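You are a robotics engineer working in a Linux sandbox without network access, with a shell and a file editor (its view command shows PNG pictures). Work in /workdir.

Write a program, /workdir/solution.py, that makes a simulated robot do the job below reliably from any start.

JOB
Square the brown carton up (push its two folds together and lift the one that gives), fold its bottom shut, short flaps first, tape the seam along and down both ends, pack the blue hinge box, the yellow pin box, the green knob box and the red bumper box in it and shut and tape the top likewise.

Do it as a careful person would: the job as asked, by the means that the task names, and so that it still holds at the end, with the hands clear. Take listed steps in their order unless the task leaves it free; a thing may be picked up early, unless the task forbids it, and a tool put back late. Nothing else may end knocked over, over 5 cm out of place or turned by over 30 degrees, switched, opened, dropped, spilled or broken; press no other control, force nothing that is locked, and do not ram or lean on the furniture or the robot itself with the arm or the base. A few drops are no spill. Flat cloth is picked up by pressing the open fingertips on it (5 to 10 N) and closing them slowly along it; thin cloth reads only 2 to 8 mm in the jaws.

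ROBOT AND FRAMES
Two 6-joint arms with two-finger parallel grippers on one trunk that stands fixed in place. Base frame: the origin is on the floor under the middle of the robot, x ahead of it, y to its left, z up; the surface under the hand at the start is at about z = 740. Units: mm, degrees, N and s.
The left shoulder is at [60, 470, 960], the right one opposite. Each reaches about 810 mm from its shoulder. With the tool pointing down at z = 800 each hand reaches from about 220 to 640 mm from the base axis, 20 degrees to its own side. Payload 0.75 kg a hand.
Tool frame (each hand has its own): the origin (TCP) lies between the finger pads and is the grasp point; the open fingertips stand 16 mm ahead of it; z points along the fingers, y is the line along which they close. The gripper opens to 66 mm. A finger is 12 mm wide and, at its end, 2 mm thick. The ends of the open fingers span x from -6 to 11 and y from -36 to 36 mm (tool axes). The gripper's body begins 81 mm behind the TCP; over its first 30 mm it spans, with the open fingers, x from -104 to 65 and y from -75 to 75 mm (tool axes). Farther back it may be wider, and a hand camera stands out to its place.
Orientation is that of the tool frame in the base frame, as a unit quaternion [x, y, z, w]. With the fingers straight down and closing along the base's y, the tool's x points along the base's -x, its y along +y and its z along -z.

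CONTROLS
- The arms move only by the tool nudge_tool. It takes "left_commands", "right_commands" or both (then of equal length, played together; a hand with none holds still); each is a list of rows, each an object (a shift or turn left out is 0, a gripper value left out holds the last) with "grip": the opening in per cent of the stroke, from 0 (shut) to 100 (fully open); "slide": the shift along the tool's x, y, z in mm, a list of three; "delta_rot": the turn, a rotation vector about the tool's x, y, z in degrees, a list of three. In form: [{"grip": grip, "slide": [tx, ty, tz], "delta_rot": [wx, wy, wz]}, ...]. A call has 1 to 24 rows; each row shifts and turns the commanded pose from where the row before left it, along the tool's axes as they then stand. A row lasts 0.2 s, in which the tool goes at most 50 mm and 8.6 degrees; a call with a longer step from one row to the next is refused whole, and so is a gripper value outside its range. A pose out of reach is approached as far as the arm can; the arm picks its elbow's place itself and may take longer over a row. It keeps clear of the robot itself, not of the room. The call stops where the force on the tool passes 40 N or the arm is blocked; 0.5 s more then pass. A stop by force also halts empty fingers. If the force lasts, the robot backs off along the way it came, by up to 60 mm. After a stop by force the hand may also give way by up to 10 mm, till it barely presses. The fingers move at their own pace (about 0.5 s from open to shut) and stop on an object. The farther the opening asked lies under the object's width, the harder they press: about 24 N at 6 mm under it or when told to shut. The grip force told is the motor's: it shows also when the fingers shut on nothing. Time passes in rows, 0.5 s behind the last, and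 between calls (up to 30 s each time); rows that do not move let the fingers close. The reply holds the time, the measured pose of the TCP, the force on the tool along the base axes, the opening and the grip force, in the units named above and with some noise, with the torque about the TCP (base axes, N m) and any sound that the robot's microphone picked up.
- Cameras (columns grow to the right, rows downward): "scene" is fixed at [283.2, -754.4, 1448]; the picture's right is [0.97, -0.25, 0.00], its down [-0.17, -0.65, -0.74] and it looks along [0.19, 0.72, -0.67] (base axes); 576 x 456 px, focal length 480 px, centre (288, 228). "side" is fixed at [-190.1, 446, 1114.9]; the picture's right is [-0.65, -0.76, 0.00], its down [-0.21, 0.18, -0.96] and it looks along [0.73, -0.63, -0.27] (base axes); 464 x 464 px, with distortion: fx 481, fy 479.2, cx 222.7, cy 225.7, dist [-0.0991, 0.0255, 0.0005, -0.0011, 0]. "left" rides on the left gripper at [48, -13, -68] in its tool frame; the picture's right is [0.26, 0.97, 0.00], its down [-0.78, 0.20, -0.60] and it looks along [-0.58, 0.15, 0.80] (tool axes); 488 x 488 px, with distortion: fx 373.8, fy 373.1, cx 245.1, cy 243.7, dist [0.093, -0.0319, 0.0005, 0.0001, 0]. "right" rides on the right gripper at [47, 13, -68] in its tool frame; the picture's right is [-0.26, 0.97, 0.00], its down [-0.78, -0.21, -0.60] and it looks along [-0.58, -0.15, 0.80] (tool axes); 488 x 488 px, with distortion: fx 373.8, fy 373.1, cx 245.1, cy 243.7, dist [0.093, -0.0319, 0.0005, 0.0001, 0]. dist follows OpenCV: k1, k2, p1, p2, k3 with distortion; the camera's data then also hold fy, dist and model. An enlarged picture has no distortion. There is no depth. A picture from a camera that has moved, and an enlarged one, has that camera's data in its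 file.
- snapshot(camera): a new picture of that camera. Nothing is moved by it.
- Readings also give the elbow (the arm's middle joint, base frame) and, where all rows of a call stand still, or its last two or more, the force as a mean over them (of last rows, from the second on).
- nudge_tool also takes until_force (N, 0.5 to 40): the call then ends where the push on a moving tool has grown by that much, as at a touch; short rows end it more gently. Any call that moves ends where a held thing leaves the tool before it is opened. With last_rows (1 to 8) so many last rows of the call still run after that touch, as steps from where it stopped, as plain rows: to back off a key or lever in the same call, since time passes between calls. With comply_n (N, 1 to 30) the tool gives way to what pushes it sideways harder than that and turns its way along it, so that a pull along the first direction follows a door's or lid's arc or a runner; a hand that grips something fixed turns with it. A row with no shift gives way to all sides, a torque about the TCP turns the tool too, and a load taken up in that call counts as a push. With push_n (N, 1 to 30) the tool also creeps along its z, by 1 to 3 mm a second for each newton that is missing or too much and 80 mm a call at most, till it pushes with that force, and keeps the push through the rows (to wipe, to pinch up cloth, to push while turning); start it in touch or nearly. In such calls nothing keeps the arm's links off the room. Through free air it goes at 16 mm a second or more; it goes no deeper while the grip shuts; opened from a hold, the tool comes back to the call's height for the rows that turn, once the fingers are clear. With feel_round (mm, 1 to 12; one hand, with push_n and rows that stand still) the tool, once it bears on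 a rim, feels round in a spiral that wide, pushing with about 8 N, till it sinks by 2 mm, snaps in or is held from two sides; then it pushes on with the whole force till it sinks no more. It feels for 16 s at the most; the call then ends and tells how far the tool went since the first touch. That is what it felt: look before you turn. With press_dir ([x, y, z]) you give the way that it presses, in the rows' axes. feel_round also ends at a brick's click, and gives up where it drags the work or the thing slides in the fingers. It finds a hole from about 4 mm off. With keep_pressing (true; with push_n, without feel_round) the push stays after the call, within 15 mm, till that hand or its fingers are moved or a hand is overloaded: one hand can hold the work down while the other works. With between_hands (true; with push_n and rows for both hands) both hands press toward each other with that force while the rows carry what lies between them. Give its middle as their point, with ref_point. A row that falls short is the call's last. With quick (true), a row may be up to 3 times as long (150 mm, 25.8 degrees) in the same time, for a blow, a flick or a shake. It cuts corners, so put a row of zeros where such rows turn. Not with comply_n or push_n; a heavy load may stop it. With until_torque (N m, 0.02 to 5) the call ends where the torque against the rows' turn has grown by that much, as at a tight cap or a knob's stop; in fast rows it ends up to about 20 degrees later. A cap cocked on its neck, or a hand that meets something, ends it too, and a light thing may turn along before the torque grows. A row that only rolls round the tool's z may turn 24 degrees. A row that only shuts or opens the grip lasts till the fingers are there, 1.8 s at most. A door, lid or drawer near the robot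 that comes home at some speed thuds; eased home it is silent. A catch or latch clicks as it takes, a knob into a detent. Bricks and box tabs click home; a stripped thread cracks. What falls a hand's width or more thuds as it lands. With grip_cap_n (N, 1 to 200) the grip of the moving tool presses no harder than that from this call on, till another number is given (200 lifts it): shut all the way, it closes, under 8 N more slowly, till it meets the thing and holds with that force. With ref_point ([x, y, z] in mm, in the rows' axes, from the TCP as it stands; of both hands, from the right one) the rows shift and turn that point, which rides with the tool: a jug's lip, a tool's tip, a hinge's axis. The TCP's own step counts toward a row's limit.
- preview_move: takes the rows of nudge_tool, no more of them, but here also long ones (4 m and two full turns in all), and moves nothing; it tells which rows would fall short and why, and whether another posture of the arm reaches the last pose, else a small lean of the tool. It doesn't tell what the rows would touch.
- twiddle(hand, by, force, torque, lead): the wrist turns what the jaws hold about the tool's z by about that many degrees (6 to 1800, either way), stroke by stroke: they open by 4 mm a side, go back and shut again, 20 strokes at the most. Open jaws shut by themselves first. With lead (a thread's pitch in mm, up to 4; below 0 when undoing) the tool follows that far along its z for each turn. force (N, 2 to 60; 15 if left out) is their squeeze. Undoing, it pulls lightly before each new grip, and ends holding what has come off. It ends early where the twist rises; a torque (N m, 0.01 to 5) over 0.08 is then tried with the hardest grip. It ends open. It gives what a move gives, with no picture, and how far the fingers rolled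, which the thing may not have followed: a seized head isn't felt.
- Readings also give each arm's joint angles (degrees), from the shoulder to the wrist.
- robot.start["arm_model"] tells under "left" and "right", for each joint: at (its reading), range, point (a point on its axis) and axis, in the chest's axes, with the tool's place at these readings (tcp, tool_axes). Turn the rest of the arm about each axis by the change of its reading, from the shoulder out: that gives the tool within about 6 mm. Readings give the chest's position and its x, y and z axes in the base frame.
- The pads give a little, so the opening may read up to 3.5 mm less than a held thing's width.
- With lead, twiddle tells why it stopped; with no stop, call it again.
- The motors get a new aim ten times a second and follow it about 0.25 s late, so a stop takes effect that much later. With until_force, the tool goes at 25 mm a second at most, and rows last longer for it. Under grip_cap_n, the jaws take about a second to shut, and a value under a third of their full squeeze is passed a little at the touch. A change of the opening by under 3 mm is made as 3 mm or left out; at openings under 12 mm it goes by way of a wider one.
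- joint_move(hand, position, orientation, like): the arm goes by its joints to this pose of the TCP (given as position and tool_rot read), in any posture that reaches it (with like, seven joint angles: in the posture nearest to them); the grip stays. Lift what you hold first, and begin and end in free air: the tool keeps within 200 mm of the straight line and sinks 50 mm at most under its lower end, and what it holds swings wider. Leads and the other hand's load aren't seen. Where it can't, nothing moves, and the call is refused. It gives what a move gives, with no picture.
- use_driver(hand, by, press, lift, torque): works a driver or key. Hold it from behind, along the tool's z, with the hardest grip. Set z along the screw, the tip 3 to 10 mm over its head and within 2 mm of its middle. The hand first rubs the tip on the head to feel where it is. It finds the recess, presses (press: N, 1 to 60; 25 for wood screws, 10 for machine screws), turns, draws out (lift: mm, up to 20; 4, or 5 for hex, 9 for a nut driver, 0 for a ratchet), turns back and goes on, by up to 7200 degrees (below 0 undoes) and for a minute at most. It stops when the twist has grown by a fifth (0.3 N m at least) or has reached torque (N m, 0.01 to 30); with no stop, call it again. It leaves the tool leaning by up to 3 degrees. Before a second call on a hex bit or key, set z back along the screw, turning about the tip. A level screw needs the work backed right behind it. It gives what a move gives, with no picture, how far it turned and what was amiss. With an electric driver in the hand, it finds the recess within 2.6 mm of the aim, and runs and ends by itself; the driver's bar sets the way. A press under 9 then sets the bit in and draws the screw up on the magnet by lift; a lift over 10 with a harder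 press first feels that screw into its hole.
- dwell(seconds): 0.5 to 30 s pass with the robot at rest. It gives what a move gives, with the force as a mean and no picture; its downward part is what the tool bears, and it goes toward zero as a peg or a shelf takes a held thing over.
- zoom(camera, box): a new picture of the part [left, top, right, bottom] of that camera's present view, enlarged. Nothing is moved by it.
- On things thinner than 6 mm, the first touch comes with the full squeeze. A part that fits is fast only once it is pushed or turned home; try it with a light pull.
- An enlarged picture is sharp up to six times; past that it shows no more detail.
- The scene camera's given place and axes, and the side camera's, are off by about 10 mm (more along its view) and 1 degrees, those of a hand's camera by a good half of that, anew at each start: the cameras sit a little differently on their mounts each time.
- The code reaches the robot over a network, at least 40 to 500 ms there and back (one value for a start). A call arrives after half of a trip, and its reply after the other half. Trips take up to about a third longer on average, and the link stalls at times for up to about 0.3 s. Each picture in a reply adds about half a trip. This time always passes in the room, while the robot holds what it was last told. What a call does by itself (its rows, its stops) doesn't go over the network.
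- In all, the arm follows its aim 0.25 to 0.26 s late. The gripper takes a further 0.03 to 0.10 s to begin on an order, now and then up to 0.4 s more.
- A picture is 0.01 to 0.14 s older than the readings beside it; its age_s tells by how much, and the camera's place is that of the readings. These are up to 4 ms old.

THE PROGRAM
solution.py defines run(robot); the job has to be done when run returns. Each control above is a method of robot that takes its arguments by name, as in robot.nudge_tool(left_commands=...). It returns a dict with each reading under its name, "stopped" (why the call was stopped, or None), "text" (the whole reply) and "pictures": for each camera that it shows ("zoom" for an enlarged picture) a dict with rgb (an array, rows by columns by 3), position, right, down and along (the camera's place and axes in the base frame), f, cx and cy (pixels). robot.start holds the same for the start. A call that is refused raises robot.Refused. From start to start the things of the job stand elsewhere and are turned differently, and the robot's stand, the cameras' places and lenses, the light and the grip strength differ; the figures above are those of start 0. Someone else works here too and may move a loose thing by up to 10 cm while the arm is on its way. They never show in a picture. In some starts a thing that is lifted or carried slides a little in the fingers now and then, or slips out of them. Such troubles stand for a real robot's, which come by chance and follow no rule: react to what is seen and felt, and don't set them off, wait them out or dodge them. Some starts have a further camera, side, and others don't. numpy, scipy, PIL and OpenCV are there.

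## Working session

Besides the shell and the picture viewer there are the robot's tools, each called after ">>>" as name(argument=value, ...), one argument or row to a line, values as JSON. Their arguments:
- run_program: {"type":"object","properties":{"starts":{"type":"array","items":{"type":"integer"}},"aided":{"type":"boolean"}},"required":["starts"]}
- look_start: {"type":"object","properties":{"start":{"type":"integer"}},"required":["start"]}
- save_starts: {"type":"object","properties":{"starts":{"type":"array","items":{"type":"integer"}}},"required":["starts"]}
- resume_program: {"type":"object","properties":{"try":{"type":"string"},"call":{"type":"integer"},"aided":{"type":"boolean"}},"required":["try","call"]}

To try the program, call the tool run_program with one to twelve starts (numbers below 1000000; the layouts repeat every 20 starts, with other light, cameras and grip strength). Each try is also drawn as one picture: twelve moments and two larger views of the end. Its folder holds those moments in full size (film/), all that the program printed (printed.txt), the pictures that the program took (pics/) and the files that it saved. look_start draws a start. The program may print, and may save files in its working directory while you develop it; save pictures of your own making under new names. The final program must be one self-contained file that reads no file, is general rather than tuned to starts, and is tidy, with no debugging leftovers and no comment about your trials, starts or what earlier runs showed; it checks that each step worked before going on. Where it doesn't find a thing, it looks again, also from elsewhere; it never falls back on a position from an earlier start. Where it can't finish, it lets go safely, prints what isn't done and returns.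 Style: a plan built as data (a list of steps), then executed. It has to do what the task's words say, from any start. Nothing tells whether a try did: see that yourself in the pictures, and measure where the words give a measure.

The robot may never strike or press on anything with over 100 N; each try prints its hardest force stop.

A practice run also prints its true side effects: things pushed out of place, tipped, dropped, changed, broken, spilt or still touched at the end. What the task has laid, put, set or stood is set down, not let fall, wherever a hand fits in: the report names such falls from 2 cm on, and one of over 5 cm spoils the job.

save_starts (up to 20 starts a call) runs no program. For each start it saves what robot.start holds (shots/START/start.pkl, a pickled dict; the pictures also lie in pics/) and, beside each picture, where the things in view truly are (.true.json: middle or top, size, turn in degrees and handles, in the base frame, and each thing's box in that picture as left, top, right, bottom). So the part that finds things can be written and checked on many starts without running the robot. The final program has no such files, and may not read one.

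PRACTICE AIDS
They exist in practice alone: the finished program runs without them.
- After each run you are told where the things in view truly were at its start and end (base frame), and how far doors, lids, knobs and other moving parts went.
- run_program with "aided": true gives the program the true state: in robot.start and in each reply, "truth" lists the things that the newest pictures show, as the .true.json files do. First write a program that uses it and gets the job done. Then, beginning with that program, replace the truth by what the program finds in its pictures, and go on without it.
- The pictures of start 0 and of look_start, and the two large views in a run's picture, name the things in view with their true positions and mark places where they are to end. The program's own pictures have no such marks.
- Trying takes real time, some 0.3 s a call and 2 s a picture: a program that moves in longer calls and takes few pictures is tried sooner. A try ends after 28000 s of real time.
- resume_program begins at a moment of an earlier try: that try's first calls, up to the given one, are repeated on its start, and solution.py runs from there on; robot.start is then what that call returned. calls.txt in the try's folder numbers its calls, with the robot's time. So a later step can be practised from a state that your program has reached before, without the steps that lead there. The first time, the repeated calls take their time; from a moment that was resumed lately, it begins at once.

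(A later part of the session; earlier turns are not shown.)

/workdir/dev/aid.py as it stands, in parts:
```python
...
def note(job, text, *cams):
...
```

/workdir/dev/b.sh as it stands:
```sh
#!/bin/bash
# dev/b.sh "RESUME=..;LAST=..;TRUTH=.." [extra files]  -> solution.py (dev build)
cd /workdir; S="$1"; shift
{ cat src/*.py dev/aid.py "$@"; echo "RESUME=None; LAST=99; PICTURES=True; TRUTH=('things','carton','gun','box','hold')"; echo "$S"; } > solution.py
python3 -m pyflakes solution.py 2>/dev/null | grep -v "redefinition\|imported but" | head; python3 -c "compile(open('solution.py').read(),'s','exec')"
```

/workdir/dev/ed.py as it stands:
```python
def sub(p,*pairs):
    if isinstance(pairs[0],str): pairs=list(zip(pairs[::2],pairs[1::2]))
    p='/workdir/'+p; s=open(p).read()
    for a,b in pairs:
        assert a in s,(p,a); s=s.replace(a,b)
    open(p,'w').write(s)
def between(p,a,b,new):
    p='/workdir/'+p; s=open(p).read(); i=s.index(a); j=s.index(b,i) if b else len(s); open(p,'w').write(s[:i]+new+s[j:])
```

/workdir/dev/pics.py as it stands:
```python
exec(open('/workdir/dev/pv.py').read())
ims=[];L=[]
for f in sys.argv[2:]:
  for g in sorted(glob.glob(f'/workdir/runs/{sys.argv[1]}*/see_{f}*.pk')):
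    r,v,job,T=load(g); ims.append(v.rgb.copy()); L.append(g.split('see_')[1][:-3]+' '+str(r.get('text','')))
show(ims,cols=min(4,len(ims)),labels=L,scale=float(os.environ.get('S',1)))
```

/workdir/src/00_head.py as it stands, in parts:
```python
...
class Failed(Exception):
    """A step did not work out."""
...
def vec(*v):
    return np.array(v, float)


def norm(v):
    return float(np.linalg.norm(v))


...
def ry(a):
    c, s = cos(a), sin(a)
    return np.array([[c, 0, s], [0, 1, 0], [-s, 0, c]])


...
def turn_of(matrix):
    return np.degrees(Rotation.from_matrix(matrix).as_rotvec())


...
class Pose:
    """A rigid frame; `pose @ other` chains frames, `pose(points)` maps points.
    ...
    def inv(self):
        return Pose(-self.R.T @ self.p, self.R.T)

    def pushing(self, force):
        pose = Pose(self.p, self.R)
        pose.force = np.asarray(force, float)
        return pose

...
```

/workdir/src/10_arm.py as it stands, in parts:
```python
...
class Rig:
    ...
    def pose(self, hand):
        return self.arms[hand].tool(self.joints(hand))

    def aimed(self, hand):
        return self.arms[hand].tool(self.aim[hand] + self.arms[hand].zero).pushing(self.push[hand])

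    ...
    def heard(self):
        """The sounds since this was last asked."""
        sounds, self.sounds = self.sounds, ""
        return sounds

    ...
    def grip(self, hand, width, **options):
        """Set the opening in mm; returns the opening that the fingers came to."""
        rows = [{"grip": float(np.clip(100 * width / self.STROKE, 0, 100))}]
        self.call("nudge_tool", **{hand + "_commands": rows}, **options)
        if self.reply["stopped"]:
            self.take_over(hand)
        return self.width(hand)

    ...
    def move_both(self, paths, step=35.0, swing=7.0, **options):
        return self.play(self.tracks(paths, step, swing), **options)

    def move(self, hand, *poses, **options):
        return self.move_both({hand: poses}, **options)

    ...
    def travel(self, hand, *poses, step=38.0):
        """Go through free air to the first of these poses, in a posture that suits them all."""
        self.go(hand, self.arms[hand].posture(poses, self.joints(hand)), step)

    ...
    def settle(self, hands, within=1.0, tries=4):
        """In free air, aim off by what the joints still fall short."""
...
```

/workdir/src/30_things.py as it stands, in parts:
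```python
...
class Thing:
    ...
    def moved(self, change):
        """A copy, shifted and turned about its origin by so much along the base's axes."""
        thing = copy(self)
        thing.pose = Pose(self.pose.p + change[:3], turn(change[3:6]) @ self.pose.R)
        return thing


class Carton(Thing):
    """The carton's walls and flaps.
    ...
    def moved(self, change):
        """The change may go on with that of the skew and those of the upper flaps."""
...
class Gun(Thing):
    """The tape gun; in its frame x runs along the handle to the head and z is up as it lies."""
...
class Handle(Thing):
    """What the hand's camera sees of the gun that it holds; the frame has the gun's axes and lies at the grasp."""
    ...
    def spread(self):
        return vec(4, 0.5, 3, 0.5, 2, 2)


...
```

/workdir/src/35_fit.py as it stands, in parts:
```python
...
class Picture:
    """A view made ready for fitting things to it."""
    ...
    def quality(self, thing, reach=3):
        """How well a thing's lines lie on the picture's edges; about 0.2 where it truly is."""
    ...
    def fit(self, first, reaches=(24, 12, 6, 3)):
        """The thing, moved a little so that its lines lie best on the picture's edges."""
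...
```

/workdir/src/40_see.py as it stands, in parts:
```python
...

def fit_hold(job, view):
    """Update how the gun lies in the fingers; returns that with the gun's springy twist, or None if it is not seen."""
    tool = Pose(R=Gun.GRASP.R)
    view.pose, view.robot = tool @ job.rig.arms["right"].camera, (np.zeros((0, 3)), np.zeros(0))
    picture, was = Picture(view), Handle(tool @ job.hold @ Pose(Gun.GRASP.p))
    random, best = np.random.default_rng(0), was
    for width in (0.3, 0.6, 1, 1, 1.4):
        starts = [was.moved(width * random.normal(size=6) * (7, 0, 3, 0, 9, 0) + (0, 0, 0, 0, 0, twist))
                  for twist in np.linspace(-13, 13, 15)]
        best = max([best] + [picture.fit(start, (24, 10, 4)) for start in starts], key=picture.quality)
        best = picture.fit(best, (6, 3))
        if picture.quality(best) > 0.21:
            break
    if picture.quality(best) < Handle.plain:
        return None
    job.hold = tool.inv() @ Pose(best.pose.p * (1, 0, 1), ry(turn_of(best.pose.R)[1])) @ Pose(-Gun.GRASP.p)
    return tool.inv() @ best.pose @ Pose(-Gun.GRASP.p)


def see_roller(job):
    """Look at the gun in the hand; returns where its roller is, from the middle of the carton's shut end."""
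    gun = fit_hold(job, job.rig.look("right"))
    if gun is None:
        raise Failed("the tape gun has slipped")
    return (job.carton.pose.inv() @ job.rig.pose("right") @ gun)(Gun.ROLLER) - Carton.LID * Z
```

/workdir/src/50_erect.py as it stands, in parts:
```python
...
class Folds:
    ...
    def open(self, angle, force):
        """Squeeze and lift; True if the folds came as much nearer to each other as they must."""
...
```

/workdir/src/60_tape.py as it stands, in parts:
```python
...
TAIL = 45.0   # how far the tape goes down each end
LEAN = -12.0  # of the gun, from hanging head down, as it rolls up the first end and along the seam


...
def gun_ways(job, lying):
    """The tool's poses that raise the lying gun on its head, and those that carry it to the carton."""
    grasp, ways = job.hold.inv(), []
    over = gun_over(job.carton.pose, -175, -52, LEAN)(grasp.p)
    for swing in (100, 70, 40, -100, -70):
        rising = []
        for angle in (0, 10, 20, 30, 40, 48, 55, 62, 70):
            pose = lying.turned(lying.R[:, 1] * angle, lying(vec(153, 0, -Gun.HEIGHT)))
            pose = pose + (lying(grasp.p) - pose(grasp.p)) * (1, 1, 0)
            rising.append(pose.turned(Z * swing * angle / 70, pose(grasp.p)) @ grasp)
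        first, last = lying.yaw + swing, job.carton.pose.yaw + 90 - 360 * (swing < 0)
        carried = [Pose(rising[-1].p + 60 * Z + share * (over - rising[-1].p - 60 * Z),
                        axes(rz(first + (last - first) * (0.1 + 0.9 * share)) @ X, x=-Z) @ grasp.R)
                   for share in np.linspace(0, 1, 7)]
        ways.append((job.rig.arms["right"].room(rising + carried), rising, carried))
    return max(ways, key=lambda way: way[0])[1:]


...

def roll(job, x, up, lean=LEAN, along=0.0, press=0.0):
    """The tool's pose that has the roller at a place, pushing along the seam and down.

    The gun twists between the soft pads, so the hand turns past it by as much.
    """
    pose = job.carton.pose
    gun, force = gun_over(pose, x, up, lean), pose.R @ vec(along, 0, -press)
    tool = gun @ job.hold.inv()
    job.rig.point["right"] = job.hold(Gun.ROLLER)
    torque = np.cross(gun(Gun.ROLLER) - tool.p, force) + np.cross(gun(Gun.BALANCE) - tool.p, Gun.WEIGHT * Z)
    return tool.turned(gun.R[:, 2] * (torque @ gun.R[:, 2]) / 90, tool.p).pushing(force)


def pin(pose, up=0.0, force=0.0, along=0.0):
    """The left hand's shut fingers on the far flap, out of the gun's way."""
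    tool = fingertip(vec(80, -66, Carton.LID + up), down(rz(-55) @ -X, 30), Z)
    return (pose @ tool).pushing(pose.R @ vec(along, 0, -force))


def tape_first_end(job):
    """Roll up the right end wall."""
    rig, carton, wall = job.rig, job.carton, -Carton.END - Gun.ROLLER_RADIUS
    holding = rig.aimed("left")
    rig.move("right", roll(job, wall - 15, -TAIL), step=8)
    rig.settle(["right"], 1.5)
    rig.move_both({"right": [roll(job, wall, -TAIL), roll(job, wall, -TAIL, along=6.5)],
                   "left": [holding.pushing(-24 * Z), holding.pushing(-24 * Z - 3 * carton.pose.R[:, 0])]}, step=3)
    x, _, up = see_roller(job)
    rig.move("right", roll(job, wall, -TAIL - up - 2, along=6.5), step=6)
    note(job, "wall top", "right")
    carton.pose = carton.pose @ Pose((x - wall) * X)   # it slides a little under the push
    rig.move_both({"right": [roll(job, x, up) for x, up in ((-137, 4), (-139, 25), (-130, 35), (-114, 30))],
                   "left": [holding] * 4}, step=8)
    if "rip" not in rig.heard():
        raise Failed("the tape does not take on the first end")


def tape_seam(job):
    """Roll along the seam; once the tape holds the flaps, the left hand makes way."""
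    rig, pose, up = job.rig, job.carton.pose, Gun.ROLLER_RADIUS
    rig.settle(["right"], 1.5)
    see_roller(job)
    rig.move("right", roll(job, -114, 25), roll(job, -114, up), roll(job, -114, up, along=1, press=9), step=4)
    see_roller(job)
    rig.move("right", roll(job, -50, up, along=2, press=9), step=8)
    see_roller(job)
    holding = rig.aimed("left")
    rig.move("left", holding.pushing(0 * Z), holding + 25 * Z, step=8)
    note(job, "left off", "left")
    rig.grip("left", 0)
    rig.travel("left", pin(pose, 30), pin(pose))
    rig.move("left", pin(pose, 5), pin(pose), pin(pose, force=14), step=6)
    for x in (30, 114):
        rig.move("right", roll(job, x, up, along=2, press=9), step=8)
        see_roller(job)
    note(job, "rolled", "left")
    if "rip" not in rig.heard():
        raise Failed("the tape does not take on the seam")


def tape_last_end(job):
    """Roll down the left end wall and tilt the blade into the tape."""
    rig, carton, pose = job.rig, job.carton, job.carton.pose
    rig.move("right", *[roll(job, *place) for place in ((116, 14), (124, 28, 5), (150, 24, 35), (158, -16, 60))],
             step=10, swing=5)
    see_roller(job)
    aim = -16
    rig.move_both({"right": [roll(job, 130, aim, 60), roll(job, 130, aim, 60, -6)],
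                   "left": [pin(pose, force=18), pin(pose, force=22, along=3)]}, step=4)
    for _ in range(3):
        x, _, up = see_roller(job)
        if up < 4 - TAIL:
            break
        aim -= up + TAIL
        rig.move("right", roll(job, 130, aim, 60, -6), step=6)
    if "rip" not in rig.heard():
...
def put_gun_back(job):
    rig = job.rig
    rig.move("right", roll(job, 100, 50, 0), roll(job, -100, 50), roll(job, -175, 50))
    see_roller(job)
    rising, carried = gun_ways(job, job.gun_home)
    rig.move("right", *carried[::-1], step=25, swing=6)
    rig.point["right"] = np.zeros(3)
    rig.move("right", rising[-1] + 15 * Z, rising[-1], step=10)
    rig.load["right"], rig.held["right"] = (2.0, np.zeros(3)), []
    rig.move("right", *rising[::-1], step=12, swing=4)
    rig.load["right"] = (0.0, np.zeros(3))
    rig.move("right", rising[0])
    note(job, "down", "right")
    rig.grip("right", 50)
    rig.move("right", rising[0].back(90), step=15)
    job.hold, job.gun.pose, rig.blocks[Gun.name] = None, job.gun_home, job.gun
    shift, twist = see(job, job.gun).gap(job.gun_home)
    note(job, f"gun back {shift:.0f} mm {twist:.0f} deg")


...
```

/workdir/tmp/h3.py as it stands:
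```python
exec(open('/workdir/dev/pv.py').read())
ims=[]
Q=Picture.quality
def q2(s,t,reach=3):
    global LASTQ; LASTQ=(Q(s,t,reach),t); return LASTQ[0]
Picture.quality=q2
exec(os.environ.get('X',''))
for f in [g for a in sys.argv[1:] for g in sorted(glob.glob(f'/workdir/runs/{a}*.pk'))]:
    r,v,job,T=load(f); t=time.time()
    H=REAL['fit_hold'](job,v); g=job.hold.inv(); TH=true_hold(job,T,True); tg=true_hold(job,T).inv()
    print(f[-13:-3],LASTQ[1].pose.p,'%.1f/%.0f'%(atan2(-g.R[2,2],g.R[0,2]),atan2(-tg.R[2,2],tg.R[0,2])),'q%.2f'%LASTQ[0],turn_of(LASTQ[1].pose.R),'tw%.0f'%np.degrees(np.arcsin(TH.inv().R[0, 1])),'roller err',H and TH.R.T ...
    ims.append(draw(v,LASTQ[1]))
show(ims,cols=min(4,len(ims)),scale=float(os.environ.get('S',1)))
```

View /workdir/tmp/a.png

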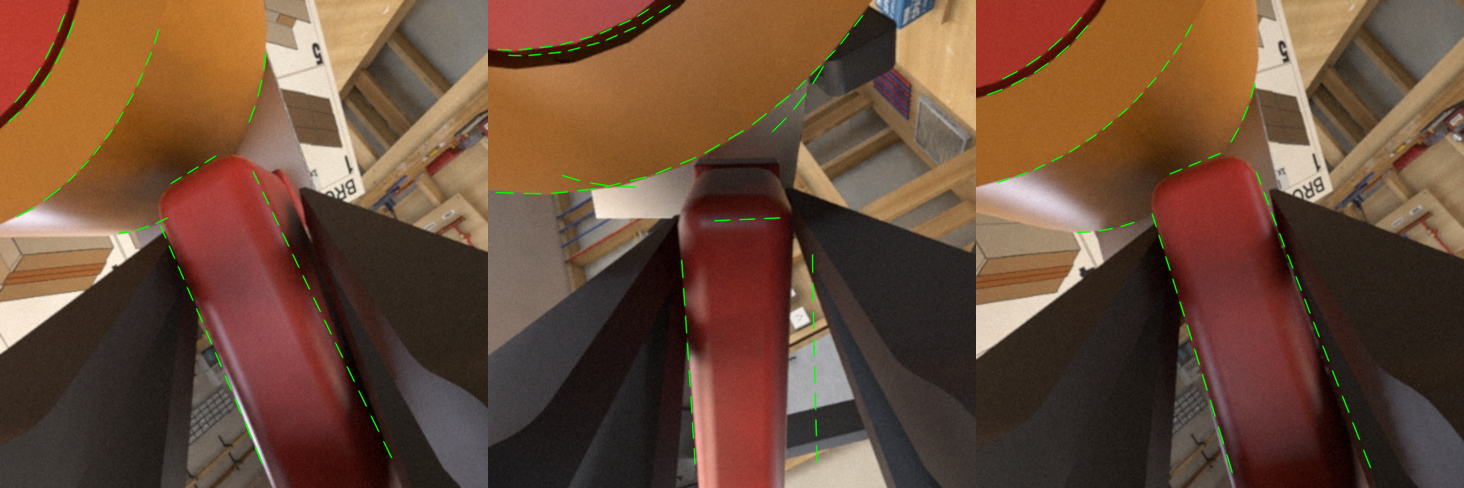

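```bash
cd /workdir; python3 - <<'EOF'
exec(open('/workdir/dev/ed.py').read())
sub('src/30_things.py','vec(4, 0.5, 3, 0.5, 2, 2)','vec(4, 1, 3, 2, 2, 2)')
between('src/40_see.py','def fit_hold(','def see_roller','''def fit_hold(job, view):
    """How the gun lies in the fingers, or None if it is not seen there; its springy twist is not kept."""
    tool = Pose(R=Gun.GRASP.R)
    view.pose, view.robot = tool @ job.rig.arms["right"].camera, (np.zeros((0, 3)), np.zeros(0))
    picture, was = Picture(view), Handle(tool @ job.hold @ Pose(Gun.GRASP.p))
    random, best = np.random.default_rng(0), was
    for width in (0.2, 0.5, 1, 1, 1.4):
        starts = [was.moved(width * random.normal(size=6) * (7, 0, 3, 0, 9, 0) + (0, 0, 0, -roll * twist, 0, twist))
                  for twist in np.linspace(-14, 14, 9) for roll in (0, 0.8)]
        best = max([best] + [picture.fit(start, (24, 10, 4)) for start in starts], key=picture.quality)
        best = picture.fit(best, (6, 3))
        if picture.quality(best) > 0.21:
            break
    if picture.quality(best) < Handle.plain:
        return None
    roll, pivot, twist = turn_of(best.pose.R)
    if np.hypot(roll, twist) < 6:
        job.hold = tool.inv() @ Pose(best.pose.p * (1, 0, 1), ry(pivot)) @ Pose(-Gun.GRASP.p)
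    return tool.inv() @ best.pose @ Pose(-Gun.GRASP.p)


''')
sub('src/60_tape.py','along=6.5','along=5.5','aim, 60, -6)','aim, 60, -5.5)')
EOF
python3 tmp/h3.py '081*/see_240' '080*/see_237' '079*/see_2*hold' '080*/see_249' '080*/see_246'
dev/b.sh "RESUME='079_start5/10';LAST=15"
```

```text
e_240_hold [ 1.2 -0.3  1.6] 45.0/48 q0.20 [-11.1  -5.3  12.7] tw-13 roller err [ 2.3  4.9 20.9] 2.3s
_237_noter [ 0.2 -1.4  1.1] 45.0/46 q0.22 [0.  0.1 7.9] tw-7 roller err [2.4 5.1 5.5] 0.5s
e_226_hold [-1.  -0.   0.7] 44.2/45 q0.26 [-0.3  0.8  0.6] tw-0 roller err [-5.9 -6.1 -3.2] 0.5s
e_229_hold [-1.1 -0.1  0.7] 45.1/45 q0.23 [-0.6 -0.1  0.6] tw1 roller err [ 2.4  5.5 -0.4] 0.5s
e_232_hold [-1.2  0.   1. ] 45.0/46 q0.23 [-0.6 -0.   0.5] tw-0 roller err [3.6 1.8 7.5] 0.5s
_249_noter [ 0.   0.1 -0.2] 55.0/55 q0.22 [ -0.7 -10.    0.5] tw-1 roller err [0.6 0.2 8.1] 0.4s
_246_noter [1.3 0.1 0.6] 46.0/47 q0.21 [-0.4 -1.  -0. ] tw-0 roller err [ 1.2 -0.5  6.2] 0.4s
```

>>> resume_program(
  try="079_start5",
  call=233,
  aided=true,
)

```text
start 5: the program ran to its end; ended at 510 s after 33 calls; force stops 0; side effects: spares carton front bottom is still touched; spares gun is still touched; spares carton back bottom is still touched; picture: runs/082_start5/film.png
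truly, at the start (base frame, mm): brown carton middle [431.0, -179.0, 742.0], turned -107.0 degrees; blue hinge box middle [412.0, 192.0, 769.0], turned -97.0 degrees; brown carton inside top [388.0, -166.0, 828.0], turned -107.0 degrees; yellow pin box middle [397.0, 78.0, 764.0], turned -97.0 degrees; green knob box middle [502.0, 181.0, 769.0], turned -97.0 degrees; red bumper box middle [487.0, 66.0, 761.0], turned -97.0 degrees; brown carton left bottom flap middle [356.0, -119.0, 749.0], turned to 0.0 degrees (shut 90.0, open 0.0); brown carton front bottom flap middle [341.0, -151.0, 742.0], turned to 0.0 degrees (shut 90.0, open 0.0); spares board middle [450.0, 132.0, 744.0], turned -97.0 degrees; brown carton left wall middle [441.0, -146.0, 749.0], turned to 2.0 degrees (shut 90.0, open 0.0); brown carton back bottom flap middle [291.0, -314.0, 752.0], turned to 0.0 degrees (shut 90.0, open 0.0); brown carton back wall middle [381.0, -342.0, 752.0], turned to 178.0 degrees (shut 90.0, open 0.0); brown carton left top flap middle [527.0, -173.0, 749.0], turned to 0.0 degrees (shut 90.0, open 0.0); brown carton right bottom flap middle [284.0, -348.0, 745.0], turned to -0.0 degrees (shut 90.0, open 0.0); brown carton front top flap middle [521.0, -207.0, 742.0], turned to 0.0 degrees (shut 90.0, open 0.0); brown carton right wall middle [370.0, -375.0, 745.0], turned to 2.0 degrees (shut 90.0, open 0.0)
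truly, at the end (base frame, mm): brown carton middle [450.0, -86.0, 792.0], turned -111.0 degrees; blue hinge box middle [412.0, 192.0, 769.0], turned -97.0 degrees; brown carton inside top [447.0, -85.0, 889.0], turned -111.0 degrees; yellow pin box middle [397.0, 78.0, 764.0], turned -97.0 degrees; green knob box middle [502.0, 181.0, 769.0], turned -97.0 degrees; red bumper box middle [522.0, 85.0, 761.0], turned -58.0 degrees; brown carton front bottom flap middle [399.0, -66.0, 855.0], turned to 52.9 degrees (shut 90.0, open 0.0); brown carton back bottom flap middle [460.0, -86.0, 931.0], turned to 90.3 degrees (shut 90.0, open 0.0); red tape gun middle [260.0, -24.0, 971.0], turned -52.0 degrees; brown carton right bottom flap middle [416.0, -155.0, 889.0], turned to 90.0 degrees (shut 90.0, open 0.0); brown carton left bottom flap middle [475.0, -9.0, 891.0], turned to 90.0 degrees (shut 90.0, open 0.0); brown carton back wall middle [520.0, -109.0, 949.0], turned to 88.8 degrees (shut 90.0, open 0.0); brown carton right wall middle [441.0, -211.0, 870.0], turned to 91.2 degrees (shut 90.0, open 0.0); brown carton left wall middle [529.0, 16.0, 870.0], turned to 91.2 degrees (shut 90.0, open 0.0); brown carton front top flap middle [531.0, -118.0, 756.0], turned to 5.7 degrees (shut 90.0, open 0.0); brown carton back top flap middle [599.0, -140.0, 908.0], turned to 1.5 degrees (shut 90.0, open 0.0)
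truly, parts that move: brown carton left bottom flap turns from 90 (shut) to 0 (open) degrees: 0 at the start, 0 to 90 on the way, 90 at the end; brown carton front bottom flap turns from 90 (shut) to 0 (open) degrees: 0 at the start, 0 to 90.3 on the way, 52.9 at the end; brown carton left wall turns from 90 (shut) to 0 (open) degrees: 2 at the start, 2 to 91.4 on the way, 91.2 at the end; brown carton back bottom flap turns from 90 (shut) to 0 (open) degrees: 0 at the start, 0 to 90.3 on the way, 90.3 at the end; brown carton back wall turns from 90 (shut) to 0 (open) degrees: 178 at the start, 88.6 to 178 on the way, 88.8 at the end; brown carton left top flap turns from 90 (shut) to 0 (open) degrees: 0 at the start, 0 to 0 on the way, 0 at the end; brown carton right bottom flap turns from 90 (shut) to 0 (open) degrees: -0 at the start, -0 to 90 on the way, 90 at the end; brown carton front top flap turns from 90 (shut) to 0 (open) degrees: 0 at the start, -0.2 to 6 on the way, 5.7 at the end
FAILED 12 tape the bottom's last end at #266: the tape does not take on the last end
```

```bash
cd /workdir; cat $(ls -d runs/*/|tail -1)notes.txt
```

```text
== 10 tape the bottom's first end
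   #237 heard rip
#238 hold[-42,-15,0] phi45 tw-11 roller[-140,18,-44] Le[-1,0,1] f[1,-2,-27] w66 Re[1,-4,1] f[-7,5,6] w25 | d[0,-1,0] r[0,0,0] k2 u[90,90,90,90] | roller[-139,0,-42] lean-11
   #239 heard rip
#239 wall top Le[0,0,1] f[1,-2,-26] w66 Re[1,-3,2] f[-5,6,2] w26 | d[0,-1,0] r[0,0,0] k2 u[90,90,90,90] | roller[-137,2,1] lean-11
-- 11.ck call 242 32s [388,-192,876] yaw130 k2 u[90,90,90,90]
== 11 tape the bottom's seam
#244 hold[-45,-15,-3] phi50 tw-1 roller[-114,19,27] Le[0,0,1] f[0,0,-21] w66 Re[0,1,0] f[7,2,-2] w22 | d[5,-1,0] r[0,0,0] k2 u[90,90,90,90] | roller[-117,13,29] lean-12
#246 hold[-45,-15,-3] phi50 tw-1 roller[-135,10,-10] Le[0,0,1] f[0,0,-21] w66 Re[-2,-1,-15] f[4,2,-3] w22 | d[5,-1,0] r[0,0,0] k2 u[90,90,90,90] | roller[-140,5,-8] lean-5
   #247 heard rip
#248 hold[-45,-15,-3] phi50 tw-14 roller[-136,32,-16] Le[-1,0,1] f[0,0,-21] w66 Re[7,-19,-13] f[-10,5,4] w26 | d[6,0,0] r[0,0,0] k2 u[90,90,90,90] | roller[-139,11,-15] lean9
#249 left off Le[1,-1,3] f[2,-4,-2] w66 Re[-3,-2,-14] f[-1,1,3] w23 | d[56,-8,0] r[0,0,2] k2 u[89,58,89,68] | roller[-138,21,-15] lean-1
   #252 heard snap
#255 hold[-54,-15,-7] phi58 tw-0 roller[22,42,-12] Le[-7,4,-23] f[-1,4,-3] w4 Re[-5,3,-15] f[-5,-3,6] w22 | d[12,-135,2] r[-54,30,-53] k-1 u[90,50,89,85] | roller[-142,17,53] lean19
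#257 hold[-53,-15,-7] phi61 tw-0 roller[103,22,-8] Le[-4,7,-28] f[-2,3,-2] w4 Re[-6,3,-16] f[4,5,0] w22 | d[13,-137,-1] r[-55,32,-54] k-1 u[90,52,89,86] | roller[-88,34,103] lean6
#257 rolled Le[-4,7,-28] f[-2,3,-2] w4 Re[-6,3,-16] f[4,5,0] w22 | d[13,-137,-1] r[-55,32,-54] k-1 u[90,52,89,86] | roller[-88,34,103] lean6
-- 12.ck call 259 77s [487,-99,876] yaw70 k-1 u[90,52,89,86]
== 12 tape the bottom's last end
#262 hold[-54,-15,-6] phi61 tw-1 roller[150,-7,0] Le[-5,6,-29] f[-2,4,-1] w4 Re[-2,2,4] f[1,1,0] w22 | d[13,-136,-1] r[-55,32,-54] k-1 u[90,52,90,87] | roller[-41,39,134] lean25
#264 hold[-54,-15,-6] phi61 tw-0 roller[97,-3,29] Le[-6,10,-39] f[-3,5,-3] w5 Re[9,-2,5] f[2,2,0] w22 | d[15,-135,-6] r[-58,35,-54] k-1 u[90,53,90,90] | roller[-75,-27,106] lean29
#266 hold[-54,-15,-6] phi61 tw-0 roller[94,-3,-46] Le[-7,10,-39] f[-3,5,-2] w5 Re[10,-4,3] f[2,2,-2] w22 | d[15,-135,-6] r[-58,35,-54] k-1 u[90,53,90,90] | roller[-75,41,72] lean29
FAILED 12 tape the bottom's last end at #266: the tape does not take on the last end
#266 failed Le[-7,10,-39] f[-3,5,-2] w5 Re[10,-4,3] f[2,2,-2] w22 | d[15,-135,-6] r[-58,35,-54] k-1 u[90,53,90,90] | roller[-75,41,72] lean29
```

```bash
cd /workdir; python3 - <<'EOF'
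exec(open('/workdir/dev/ed.py').read())
between('src/60_tape.py','def tape_first_end(','def tape_last_end(','''def tape_first_end(job):
    """Roll up the right end wall."""
    rig, carton, wall = job.rig, job.carton, -Carton.END - Gun.ROLLER_RADIUS
    holding = rig.aimed("left").pushing(-24 * Z)
    for force in (5.5, 7.5, 9):
        rig.move("right", roll(job, wall - 15, -TAIL, CLIMB), step=8)
        rig.settle(["right"], 1.5)
        rig.heard()
        rig.move_both({"right": [roll(job, wall, -TAIL, CLIMB), roll(job, wall, -TAIL, CLIMB, force)],
                       "left": [holding, holding.pushing(holding.force - 3 * carton.pose.R[:, 0])]}, step=3)
        rig.move("right", roll(job, wall, 10 - TAIL, CLIMB, force), step=5)
        x, _, up = see_roller(job)
        taken = "rip" in rig.heard()
        if taken:
            rig.move("right", roll(job, wall, 8 - TAIL - up, CLIMB, force), step=6)
            note(job, "wall top", "right")
        carton.pose = carton.pose @ Pose(max(0, x - wall) * X)   # it may slide under the push
        if taken:
            break
        rig.move_both({"right": [roll(job, wall - 15, 10 - TAIL, CLIMB)], "left": [holding]}, step=8)
    else:
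        raise Failed("the tape does not take on the first end")
    way = ((-138, 4, CLIMB), (-139, 25, CLIMB), (-130, 35, 0), (-112, 30, PLUMB))
    rig.move_both({"right": [roll(job, *place) for place in way], "left": [holding] * 4}, step=8)


def roll_along(job, x):
    job.rig.move("right", roll(job, x, Gun.ROLLER_RADIUS, PLUMB, 0.5, 9), step=8)
    return norm((see_roller(job) - (x, 0, Gun.ROLLER_RADIUS)) / (20, 25, 9)) < 1


def tape_seam(job):
    """Roll along the seam; once the tape holds the flaps, the left hand makes way."""
    rig, pose = job.rig, job.carton.pose
    for x in (-112, -102):
        rig.move("right", roll(job, x, 30, PLUMB), step=8)
        see_roller(job)
        rig.move("right", roll(job, x, 24, PLUMB))
        rig.settle(["right"], 1.5)
        rig.move("right", roll(job, x, Gun.ROLLER_RADIUS, PLUMB), step=4)
        if roll_along(job, x + 2):
            break
        rig.move("right", roll(job, -139, 10, PLUMB), roll(job, -139, 30, PLUMB), step=8)
    if not roll_along(job, -45) or "rip" not in rig.heard():
        raise Failed("the tape does not take on the seam")
    holding = rig.aimed("left")
    rig.move("left", holding.pushing(0 * Z), holding + 25 * Z, step=8)
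    note(job, "left off", "left")
    rig.grip("left", 0)
    rig.travel("left", pin(pose, 30), pin(pose))
    rig.move("left", pin(pose, 5), pin(pose), pin(pose, force=14), step=6)
    if not all(roll_along(job, x) and "rip" in rig.heard() for x in (30, 112)):
        raise Failed("the roller leaves the seam")
    note(job, "rolled", "left")


''')
sub('src/60_tape.py','''LEAN = -12.0  # of the gun, from hanging head down, as it rolls up the first end and along the seam
''','''CLIMB, PLUMB, DESCENT = -12.0, 10.0, 60.0   # the gun's lean on the first end, on the seam and on the last end
''','-175, -52, LEAN','-175, -52, CLIMB','lean=LEAN','lean','/ 90, tool.p','/ 120, tool.p',
'((116, 14), (124, 28, 5), (150, 24, 35), (158, -16, 60))','((114, 14, PLUMB), (124, 28, 15), (150, 24, 35), (158, -16, DESCENT))',
'aim, 60','aim, DESCENT','roll(job, -100, 50), roll(job, -175, 50)','roll(job, -100, 50, CLIMB), roll(job, -175, 50, CLIMB)')
EOF
python3 dev/dry.py 5 | tail -30 | grep -i "tape\|gun\|rror\|fail"; dev/b.sh "RESUME='079_start5/10';LAST=15"
```

```text
9 take the tape gun                r: n97 m19 s25 c-8 tape ; 1s
10 tape the bottom's first end     r: n38 m63 s47 c67 ; l: n28 m26 s29 c99 ; 0s
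11 tape the bottom's seam          r: n37 m69 s44 c32 ; l: n34 m23 s2 c27 ; 0s
12 tape the bottom's last end      r: n75 m28 s58 c19 stand; l: n43 m32 s53 c22 stand; 0s
13 put the tape gun back           r: n106 m27 s25 c62 ; 0s
14 check the bottom's tape         r: n9 m34 s48 c99 ; l: n32 m41 s50 c99 ; 0s
31 take the tape gun               r: n100 m27 s16 c-8 tape ; 1s
32 tape the top's first end        r: n39 m58 s31 c33 ; l: n29 m18 s23 c49 ; 0s
33 tape the top's seam             r: n37 m60 s28 c32 ; l: n35 m18 s1 c38 ; 0s
34 tape the top's last end         r: n75 m24 s43 c6 stand; l: n43 m20 s51 c22 stand; 0s
35 put the tape gun back           r: n109 m27 s16 c28 ; 0s
36 check the top's tape            r: n8 m34 s44 c99 ; l: n30 m39 s42 c99 ; 0s
```

>>> resume_program(
  try="079_start5",
  call=233,
  aided=true,
)

```text
start 5: the program ran to its end; ended at 593 s after 78 calls; force stops 0; side effects: none; picture: runs/083_start5/film.png
truly, at the start (base frame, mm): brown carton middle [431.0, -179.0, 742.0], turned -107.0 degrees; blue hinge box middle [412.0, 192.0, 769.0], turned -97.0 degrees; brown carton inside top [388.0, -166.0, 828.0], turned -107.0 degrees; yellow pin box middle [397.0, 78.0, 764.0], turned -97.0 degrees; green knob box middle [502.0, 181.0, 769.0], turned -97.0 degrees; red bumper box middle [487.0, 66.0, 761.0], turned -97.0 degrees; brown carton left bottom flap middle [356.0, -119.0, 749.0], turned to 0.0 degrees (shut 90.0, open 0.0); brown carton front bottom flap middle [341.0, -151.0, 742.0], turned to 0.0 degrees (shut 90.0, open 0.0); spares board middle [450.0, 132.0, 744.0], turned -97.0 degrees; brown carton left wall middle [441.0, -146.0, 749.0], turned to 2.0 degrees (shut 90.0, open 0.0); brown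 carton back bottom flap middle [291.0, -314.0, 752.0], turned to 0.0 degrees (shut 90.0, open 0.0); brown carton back wall middle [381.0, -342.0, 752.0], turned to 178.0 degrees (shut 90.0, open 0.0); brown carton left top flap middle [527.0, -173.0, 749.0], turned to 0.0 degrees (shut 90.0, open 0.0); brown carton right bottom flap middle [284.0, -348.0, 745.0], turned to -0.0 degrees (shut 90.0, open 0.0); brown carton front top flap middle [521.0, -207.0, 742.0], turned to 0.0 degrees (shut 90.0, open 0.0); brown carton right wall middle [370.0, -375.0, 745.0], turned to 2.0 degrees (shut 90.0, open 0.0)
truly, at the end (base frame, mm): brown carton middle [321.0, -245.0, 876.0], turned -50.0 degrees; blue hinge box middle [412.0, 192.0, 769.0], turned -97.0 degrees; brown carton inside top [387.0, -189.0, 921.0], turned -50.0 degrees; yellow pin box middle [397.0, 78.0, 764.0], turned -97.0 degrees; green knob box middle [502.0, 181.0, 769.0], turned -97.0 degrees; red bumper box middle [487.0, 66.0, 761.0], turned -97.0 degrees; brown carton left bottom flap middle [337.0, -132.0, 923.0], turned to 90.0 degrees (shut 90.0, open 0.0); brown carton left wall middle [311.0, -98.0, 876.0], turned to 88.0 degrees (shut 90.0, open 0.0); brown carton right bottom flap middle [441.0, -251.0, 923.0], turned to 90.0 degrees (shut 90.0, open 0.0); brown carton front bottom flap middle [354.0, -217.0, 927.0], turned to 90.2 degrees (shut 90.0, open 0.0); brown carton back bottom flap middle [424.0, -166.0, 927.0], turned to 90.3 degrees (shut 90.0, open 0.0); brown carton right wall middle [468.0, -285.0, 876.0], turned to 88.0 degrees (shut 90.0, open 0.0); brown carton left top flap middle [311.0, -98.0, 787.0], turned to 0.0 degrees (shut 90.0, open 0.0); brown carton back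 wall middle [457.0, -138.0, 876.0], turned to 92.0 degrees (shut 90.0, open 0.0); brown carton front top flap middle [322.0, -244.0, 783.0], turned to 2.2 degrees (shut 90.0, open 0.0); brown carton right top flap middle [468.0, -285.0, 787.0], turned to -0.0 degrees (shut 90.0, open 0.0)
truly, parts that move: brown carton left bottom flap turns from 90 (shut) to 0 (open) degrees: 0 at the start, 0 to 90 on the way, 90 at the end; brown carton front bottom flap turns from 90 (shut) to 0 (open) degrees: 0 at the start, 0 to 90.3 on the way, 90.2 at the end; brown carton left wall turns from 90 (shut) to 0 (open) degrees: 2 at the start, 2 to 88 on the way, 88 at the end; brown carton back bottom flap turns from 90 (shut) to 0 (open) degrees: 0 at the start, 0 to 90.3 on the way, 90.3 at the end; brown carton back wall turns from 90 (shut) to 0 (open) degrees: 178 at the start, 92 to 178 on the way, 92 at the end; brown carton left top flap turns from 90 (shut) to 0 (open) degrees: 0 at the start, 0 to 0 on the way, 0 at the end; brown carton right bottom flap turns from 90 (shut) to 0 (open) degrees: -0 at the start, -0 to 90 on the way, 90 at the end; brown carton front top flap turns from 90 (shut) to 0 (open) degrees: 0 at the start, 0 to 3.4 on the way, 2.2 at the end
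FAILED 14 check the bottom's tape at #311: the carton is not to be seen as it should be
```

```bash
cd /workdir; cat $(ls -d runs/*/|tail -1)notes.txt
```

```text
== 10 tape the bottom's first end
   #239 heard rip
#241 hold[-42,-15,0] phi45 tw-9 roller[-140,8,-34] Le[0,0,1] f[2,-2,-26] w66 Re[2,-3,2] f[-3,5,2] w24 | d[0,-1,0] r[0,0,0] k2 u[90,90,90,90] | roller[-138,-4,-31] lean-11
   #242 heard rip
#242 wall top Le[0,0,1] f[1,-2,-25] w66 Re[1,-3,3] f[-1,6,0] w24 | d[0,-1,0] r[0,0,0] k2 u[90,90,90,90] | roller[-137,-2,2] lean-12
-- 11.ck call 245 36s [388,-191,876] yaw130 k2 u[90,90,90,90]
== 11 tape the bottom's seam
#247 hold[-44,-15,-2] phi47 tw-1 roller[-122,8,29] Le[0,0,1] f[-1,1,-25] w66 Re[2,-2,1] f[1,0,2] w22 | d[1,-1,0] r[0,0,0] k2 u[90,90,90,90] | roller[-120,2,32] lean12
#252 hold[-44,-15,-2] phi47 tw-1 roller[-114,3,10] Le[0,0,1] f[-2,3,-24] w66 Re[-2,-2,-2] f[0,0,-5] w22 | d[0,-1,0] r[0,0,0] k2 u[90,90,90,90] | roller[-112,-2,13] lean11
   #253 heard rip,rip
#254 hold[-44,-15,-2] phi47 tw-1 roller[-51,3,10] Le[0,0,1] f[-2,3,-24] w66 Re[-2,-3,-2] f[-1,1,-8] w22 | d[1,-1,0] r[0,0,0] k2 u[90,90,90,90] | roller[-48,-1,12] lean11
#255 left off Le[0,0,-3] f[-1,2,0] w66 Re[-2,-3,-2] f[-1,1,-7] w22 | d[1,-1,0] r[0,0,0] k2 u[90,90,90,90] | roller[-51,0,12] lean12
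   #261 heard rip,rip
#262 hold[-44,-15,-2] phi47 tw-1 roller[22,-1,11] Le[0,0,2] f[-1,1,-17] w0 Re[2,-1,-1] f[3,5,-13] w22 | d[0,-1,0] r[0,0,0] k2 u[90,90,90,90] | roller[23,-4,12] lean12
   #263 heard rip,rip
#264 hold[-44,-15,-2] phi47 tw-1 roller[103,-1,11] Le[0,0,2] f[-1,2,-17] w0 Re[3,-1,-1] f[6,10,-17] w22 | d[0,-1,0] r[0,0,0] k2 u[90,90,90,90] | roller[103,-3,12] lean12
#264 rolled Le[0,0,2] f[-1,2,-17] w0 Re[3,-1,-1] f[6,10,-17] w22 | d[0,-1,0] r[0,0,0] k2 u[90,90,90,90] | roller[103,-3,12] lean12
-- 12.ck call 266 56s [389,-191,876] yaw130 k2 u[90,90,90,90]
== 12 tape the bottom's last end
#269 hold[-44,-15,-2] phi47 tw-1 roller[149,-1,-2] Le[0,1,2] f[-1,2,-17] w0 Re[1,-1,5] f[0,-1,1] w22 | d[0,-1,0] r[0,0,0] k2 u[90,90,90,90] | roller[149,-4,0] lean64
   #270 heard rip
#271 hold[-44,-15,-2] phi47 tw9 roller[135,0,-13] Le[0,2,2] f[-1,1,-25] w0 Re[-4,4,4] f[5,-5,2] w24 | d[0,-1,0] r[0,0,0] k2 u[90,90,90,90] | roller[135,5,-11] lean59
   #272 heard rip
#273 hold[-44,-15,-2] phi47 tw9 roller[135,1,-42] Le[0,2,2] f[-1,0,-24] w0 Re[-5,4,6] f[6,-4,0] w24 | d[0,-1,0] r[0,0,0] k2 u[90,90,90,90] | roller[135,6,-40] lean60
   #274 heard snap
#274 cut Le[0,2,2] f[-2,1,-25] w0 Re[-4,3,1] f[7,-1,-2] w24 | d[1,-1,0] r[0,0,0] k2 u[90,90,90,90] | roller[139,6,-43] lean32
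-- 13.ck call 279 46s [389,-191,876] yaw130 k2 u[90,90,90,90]
== 13 put the tape gun back
#281 hold[-48,-15,-3] phi46 tw1 roller[-172,-1,50] Re[-1,-4,1] f[5,2,-3] w22 | d[1,-1,0] r[0,0,0] k2 u[90,90,90,90] | roller[-171,-5,53] lean-13
#287 down Re[-1,2,0] f[9,-4,-14] w22 | d[1,-1,0] r[0,0,0] k2 u[90,90,90,90] | roller[-463,91,-160] lean90
#294 saw tape True q0.29 at[471,-564,769] 1 moved[0,4] 0 err[-5,-5,0] -0.5
#294 gun back 4 mm 0 deg Re[-3,1,3] f[11,-1,-14] w66 | d[1,-1,0] r[0,0,0] k2 u[90,90,90,90]
-- 14.ck call 295 46s [389,-192,876] yaw130 k2 u[90,90,90,90]
== 14 check the bottom's tape
#298 saw carton True q0.22 at[389,-193,876] 130 moved[1,0] -0 err[0,-1,0] -0.1 k3/2 u[90,16,89,79]/[90,90,90,90]
#301 saw carton True q0.18 at[389,-197,876] 130 moved[0,-4] 0 err[0,-6,0] 0.0 k1/2 u[89,27,86,67]/[90,90,90,90]
#305 saw carton True q0.20 at[386,-193,876] 130 moved[-3,4] -0 err[-3,-2,0] -0.0 k2/2 u[87,72,79,11]/[90,90,90,90]
#308 saw carton True q0.23 at[386,-193,876] 130 moved[0,0] -0 err[-3,-1,0] -0.3 k2/2 u[81,56,75,46]/[90,90,90,90]
#311 saw carton True q0.19 at[385,-193,876] 130 moved[-2,0] 0 err[-5,-2,0] 0.0 k2/2 u[80,33,83,65]/[90,90,90,90]
FAILED 14 check the bottom's tape at #311: the carton is not to be seen as it should be
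#311 failed Le[-4,-1,0] f[2,-5,-1] w66 Re[-1,-1,3] f[3,3,-5] w66 | d[-2,-5,0] r[0,0,0] k2 u[90,90,90,90]
```

```bash
cd /workdir; S=0.9 python3 dev/pics.py 083 256 265 275 298 301 305 308 311
```

```text
(no output)
```

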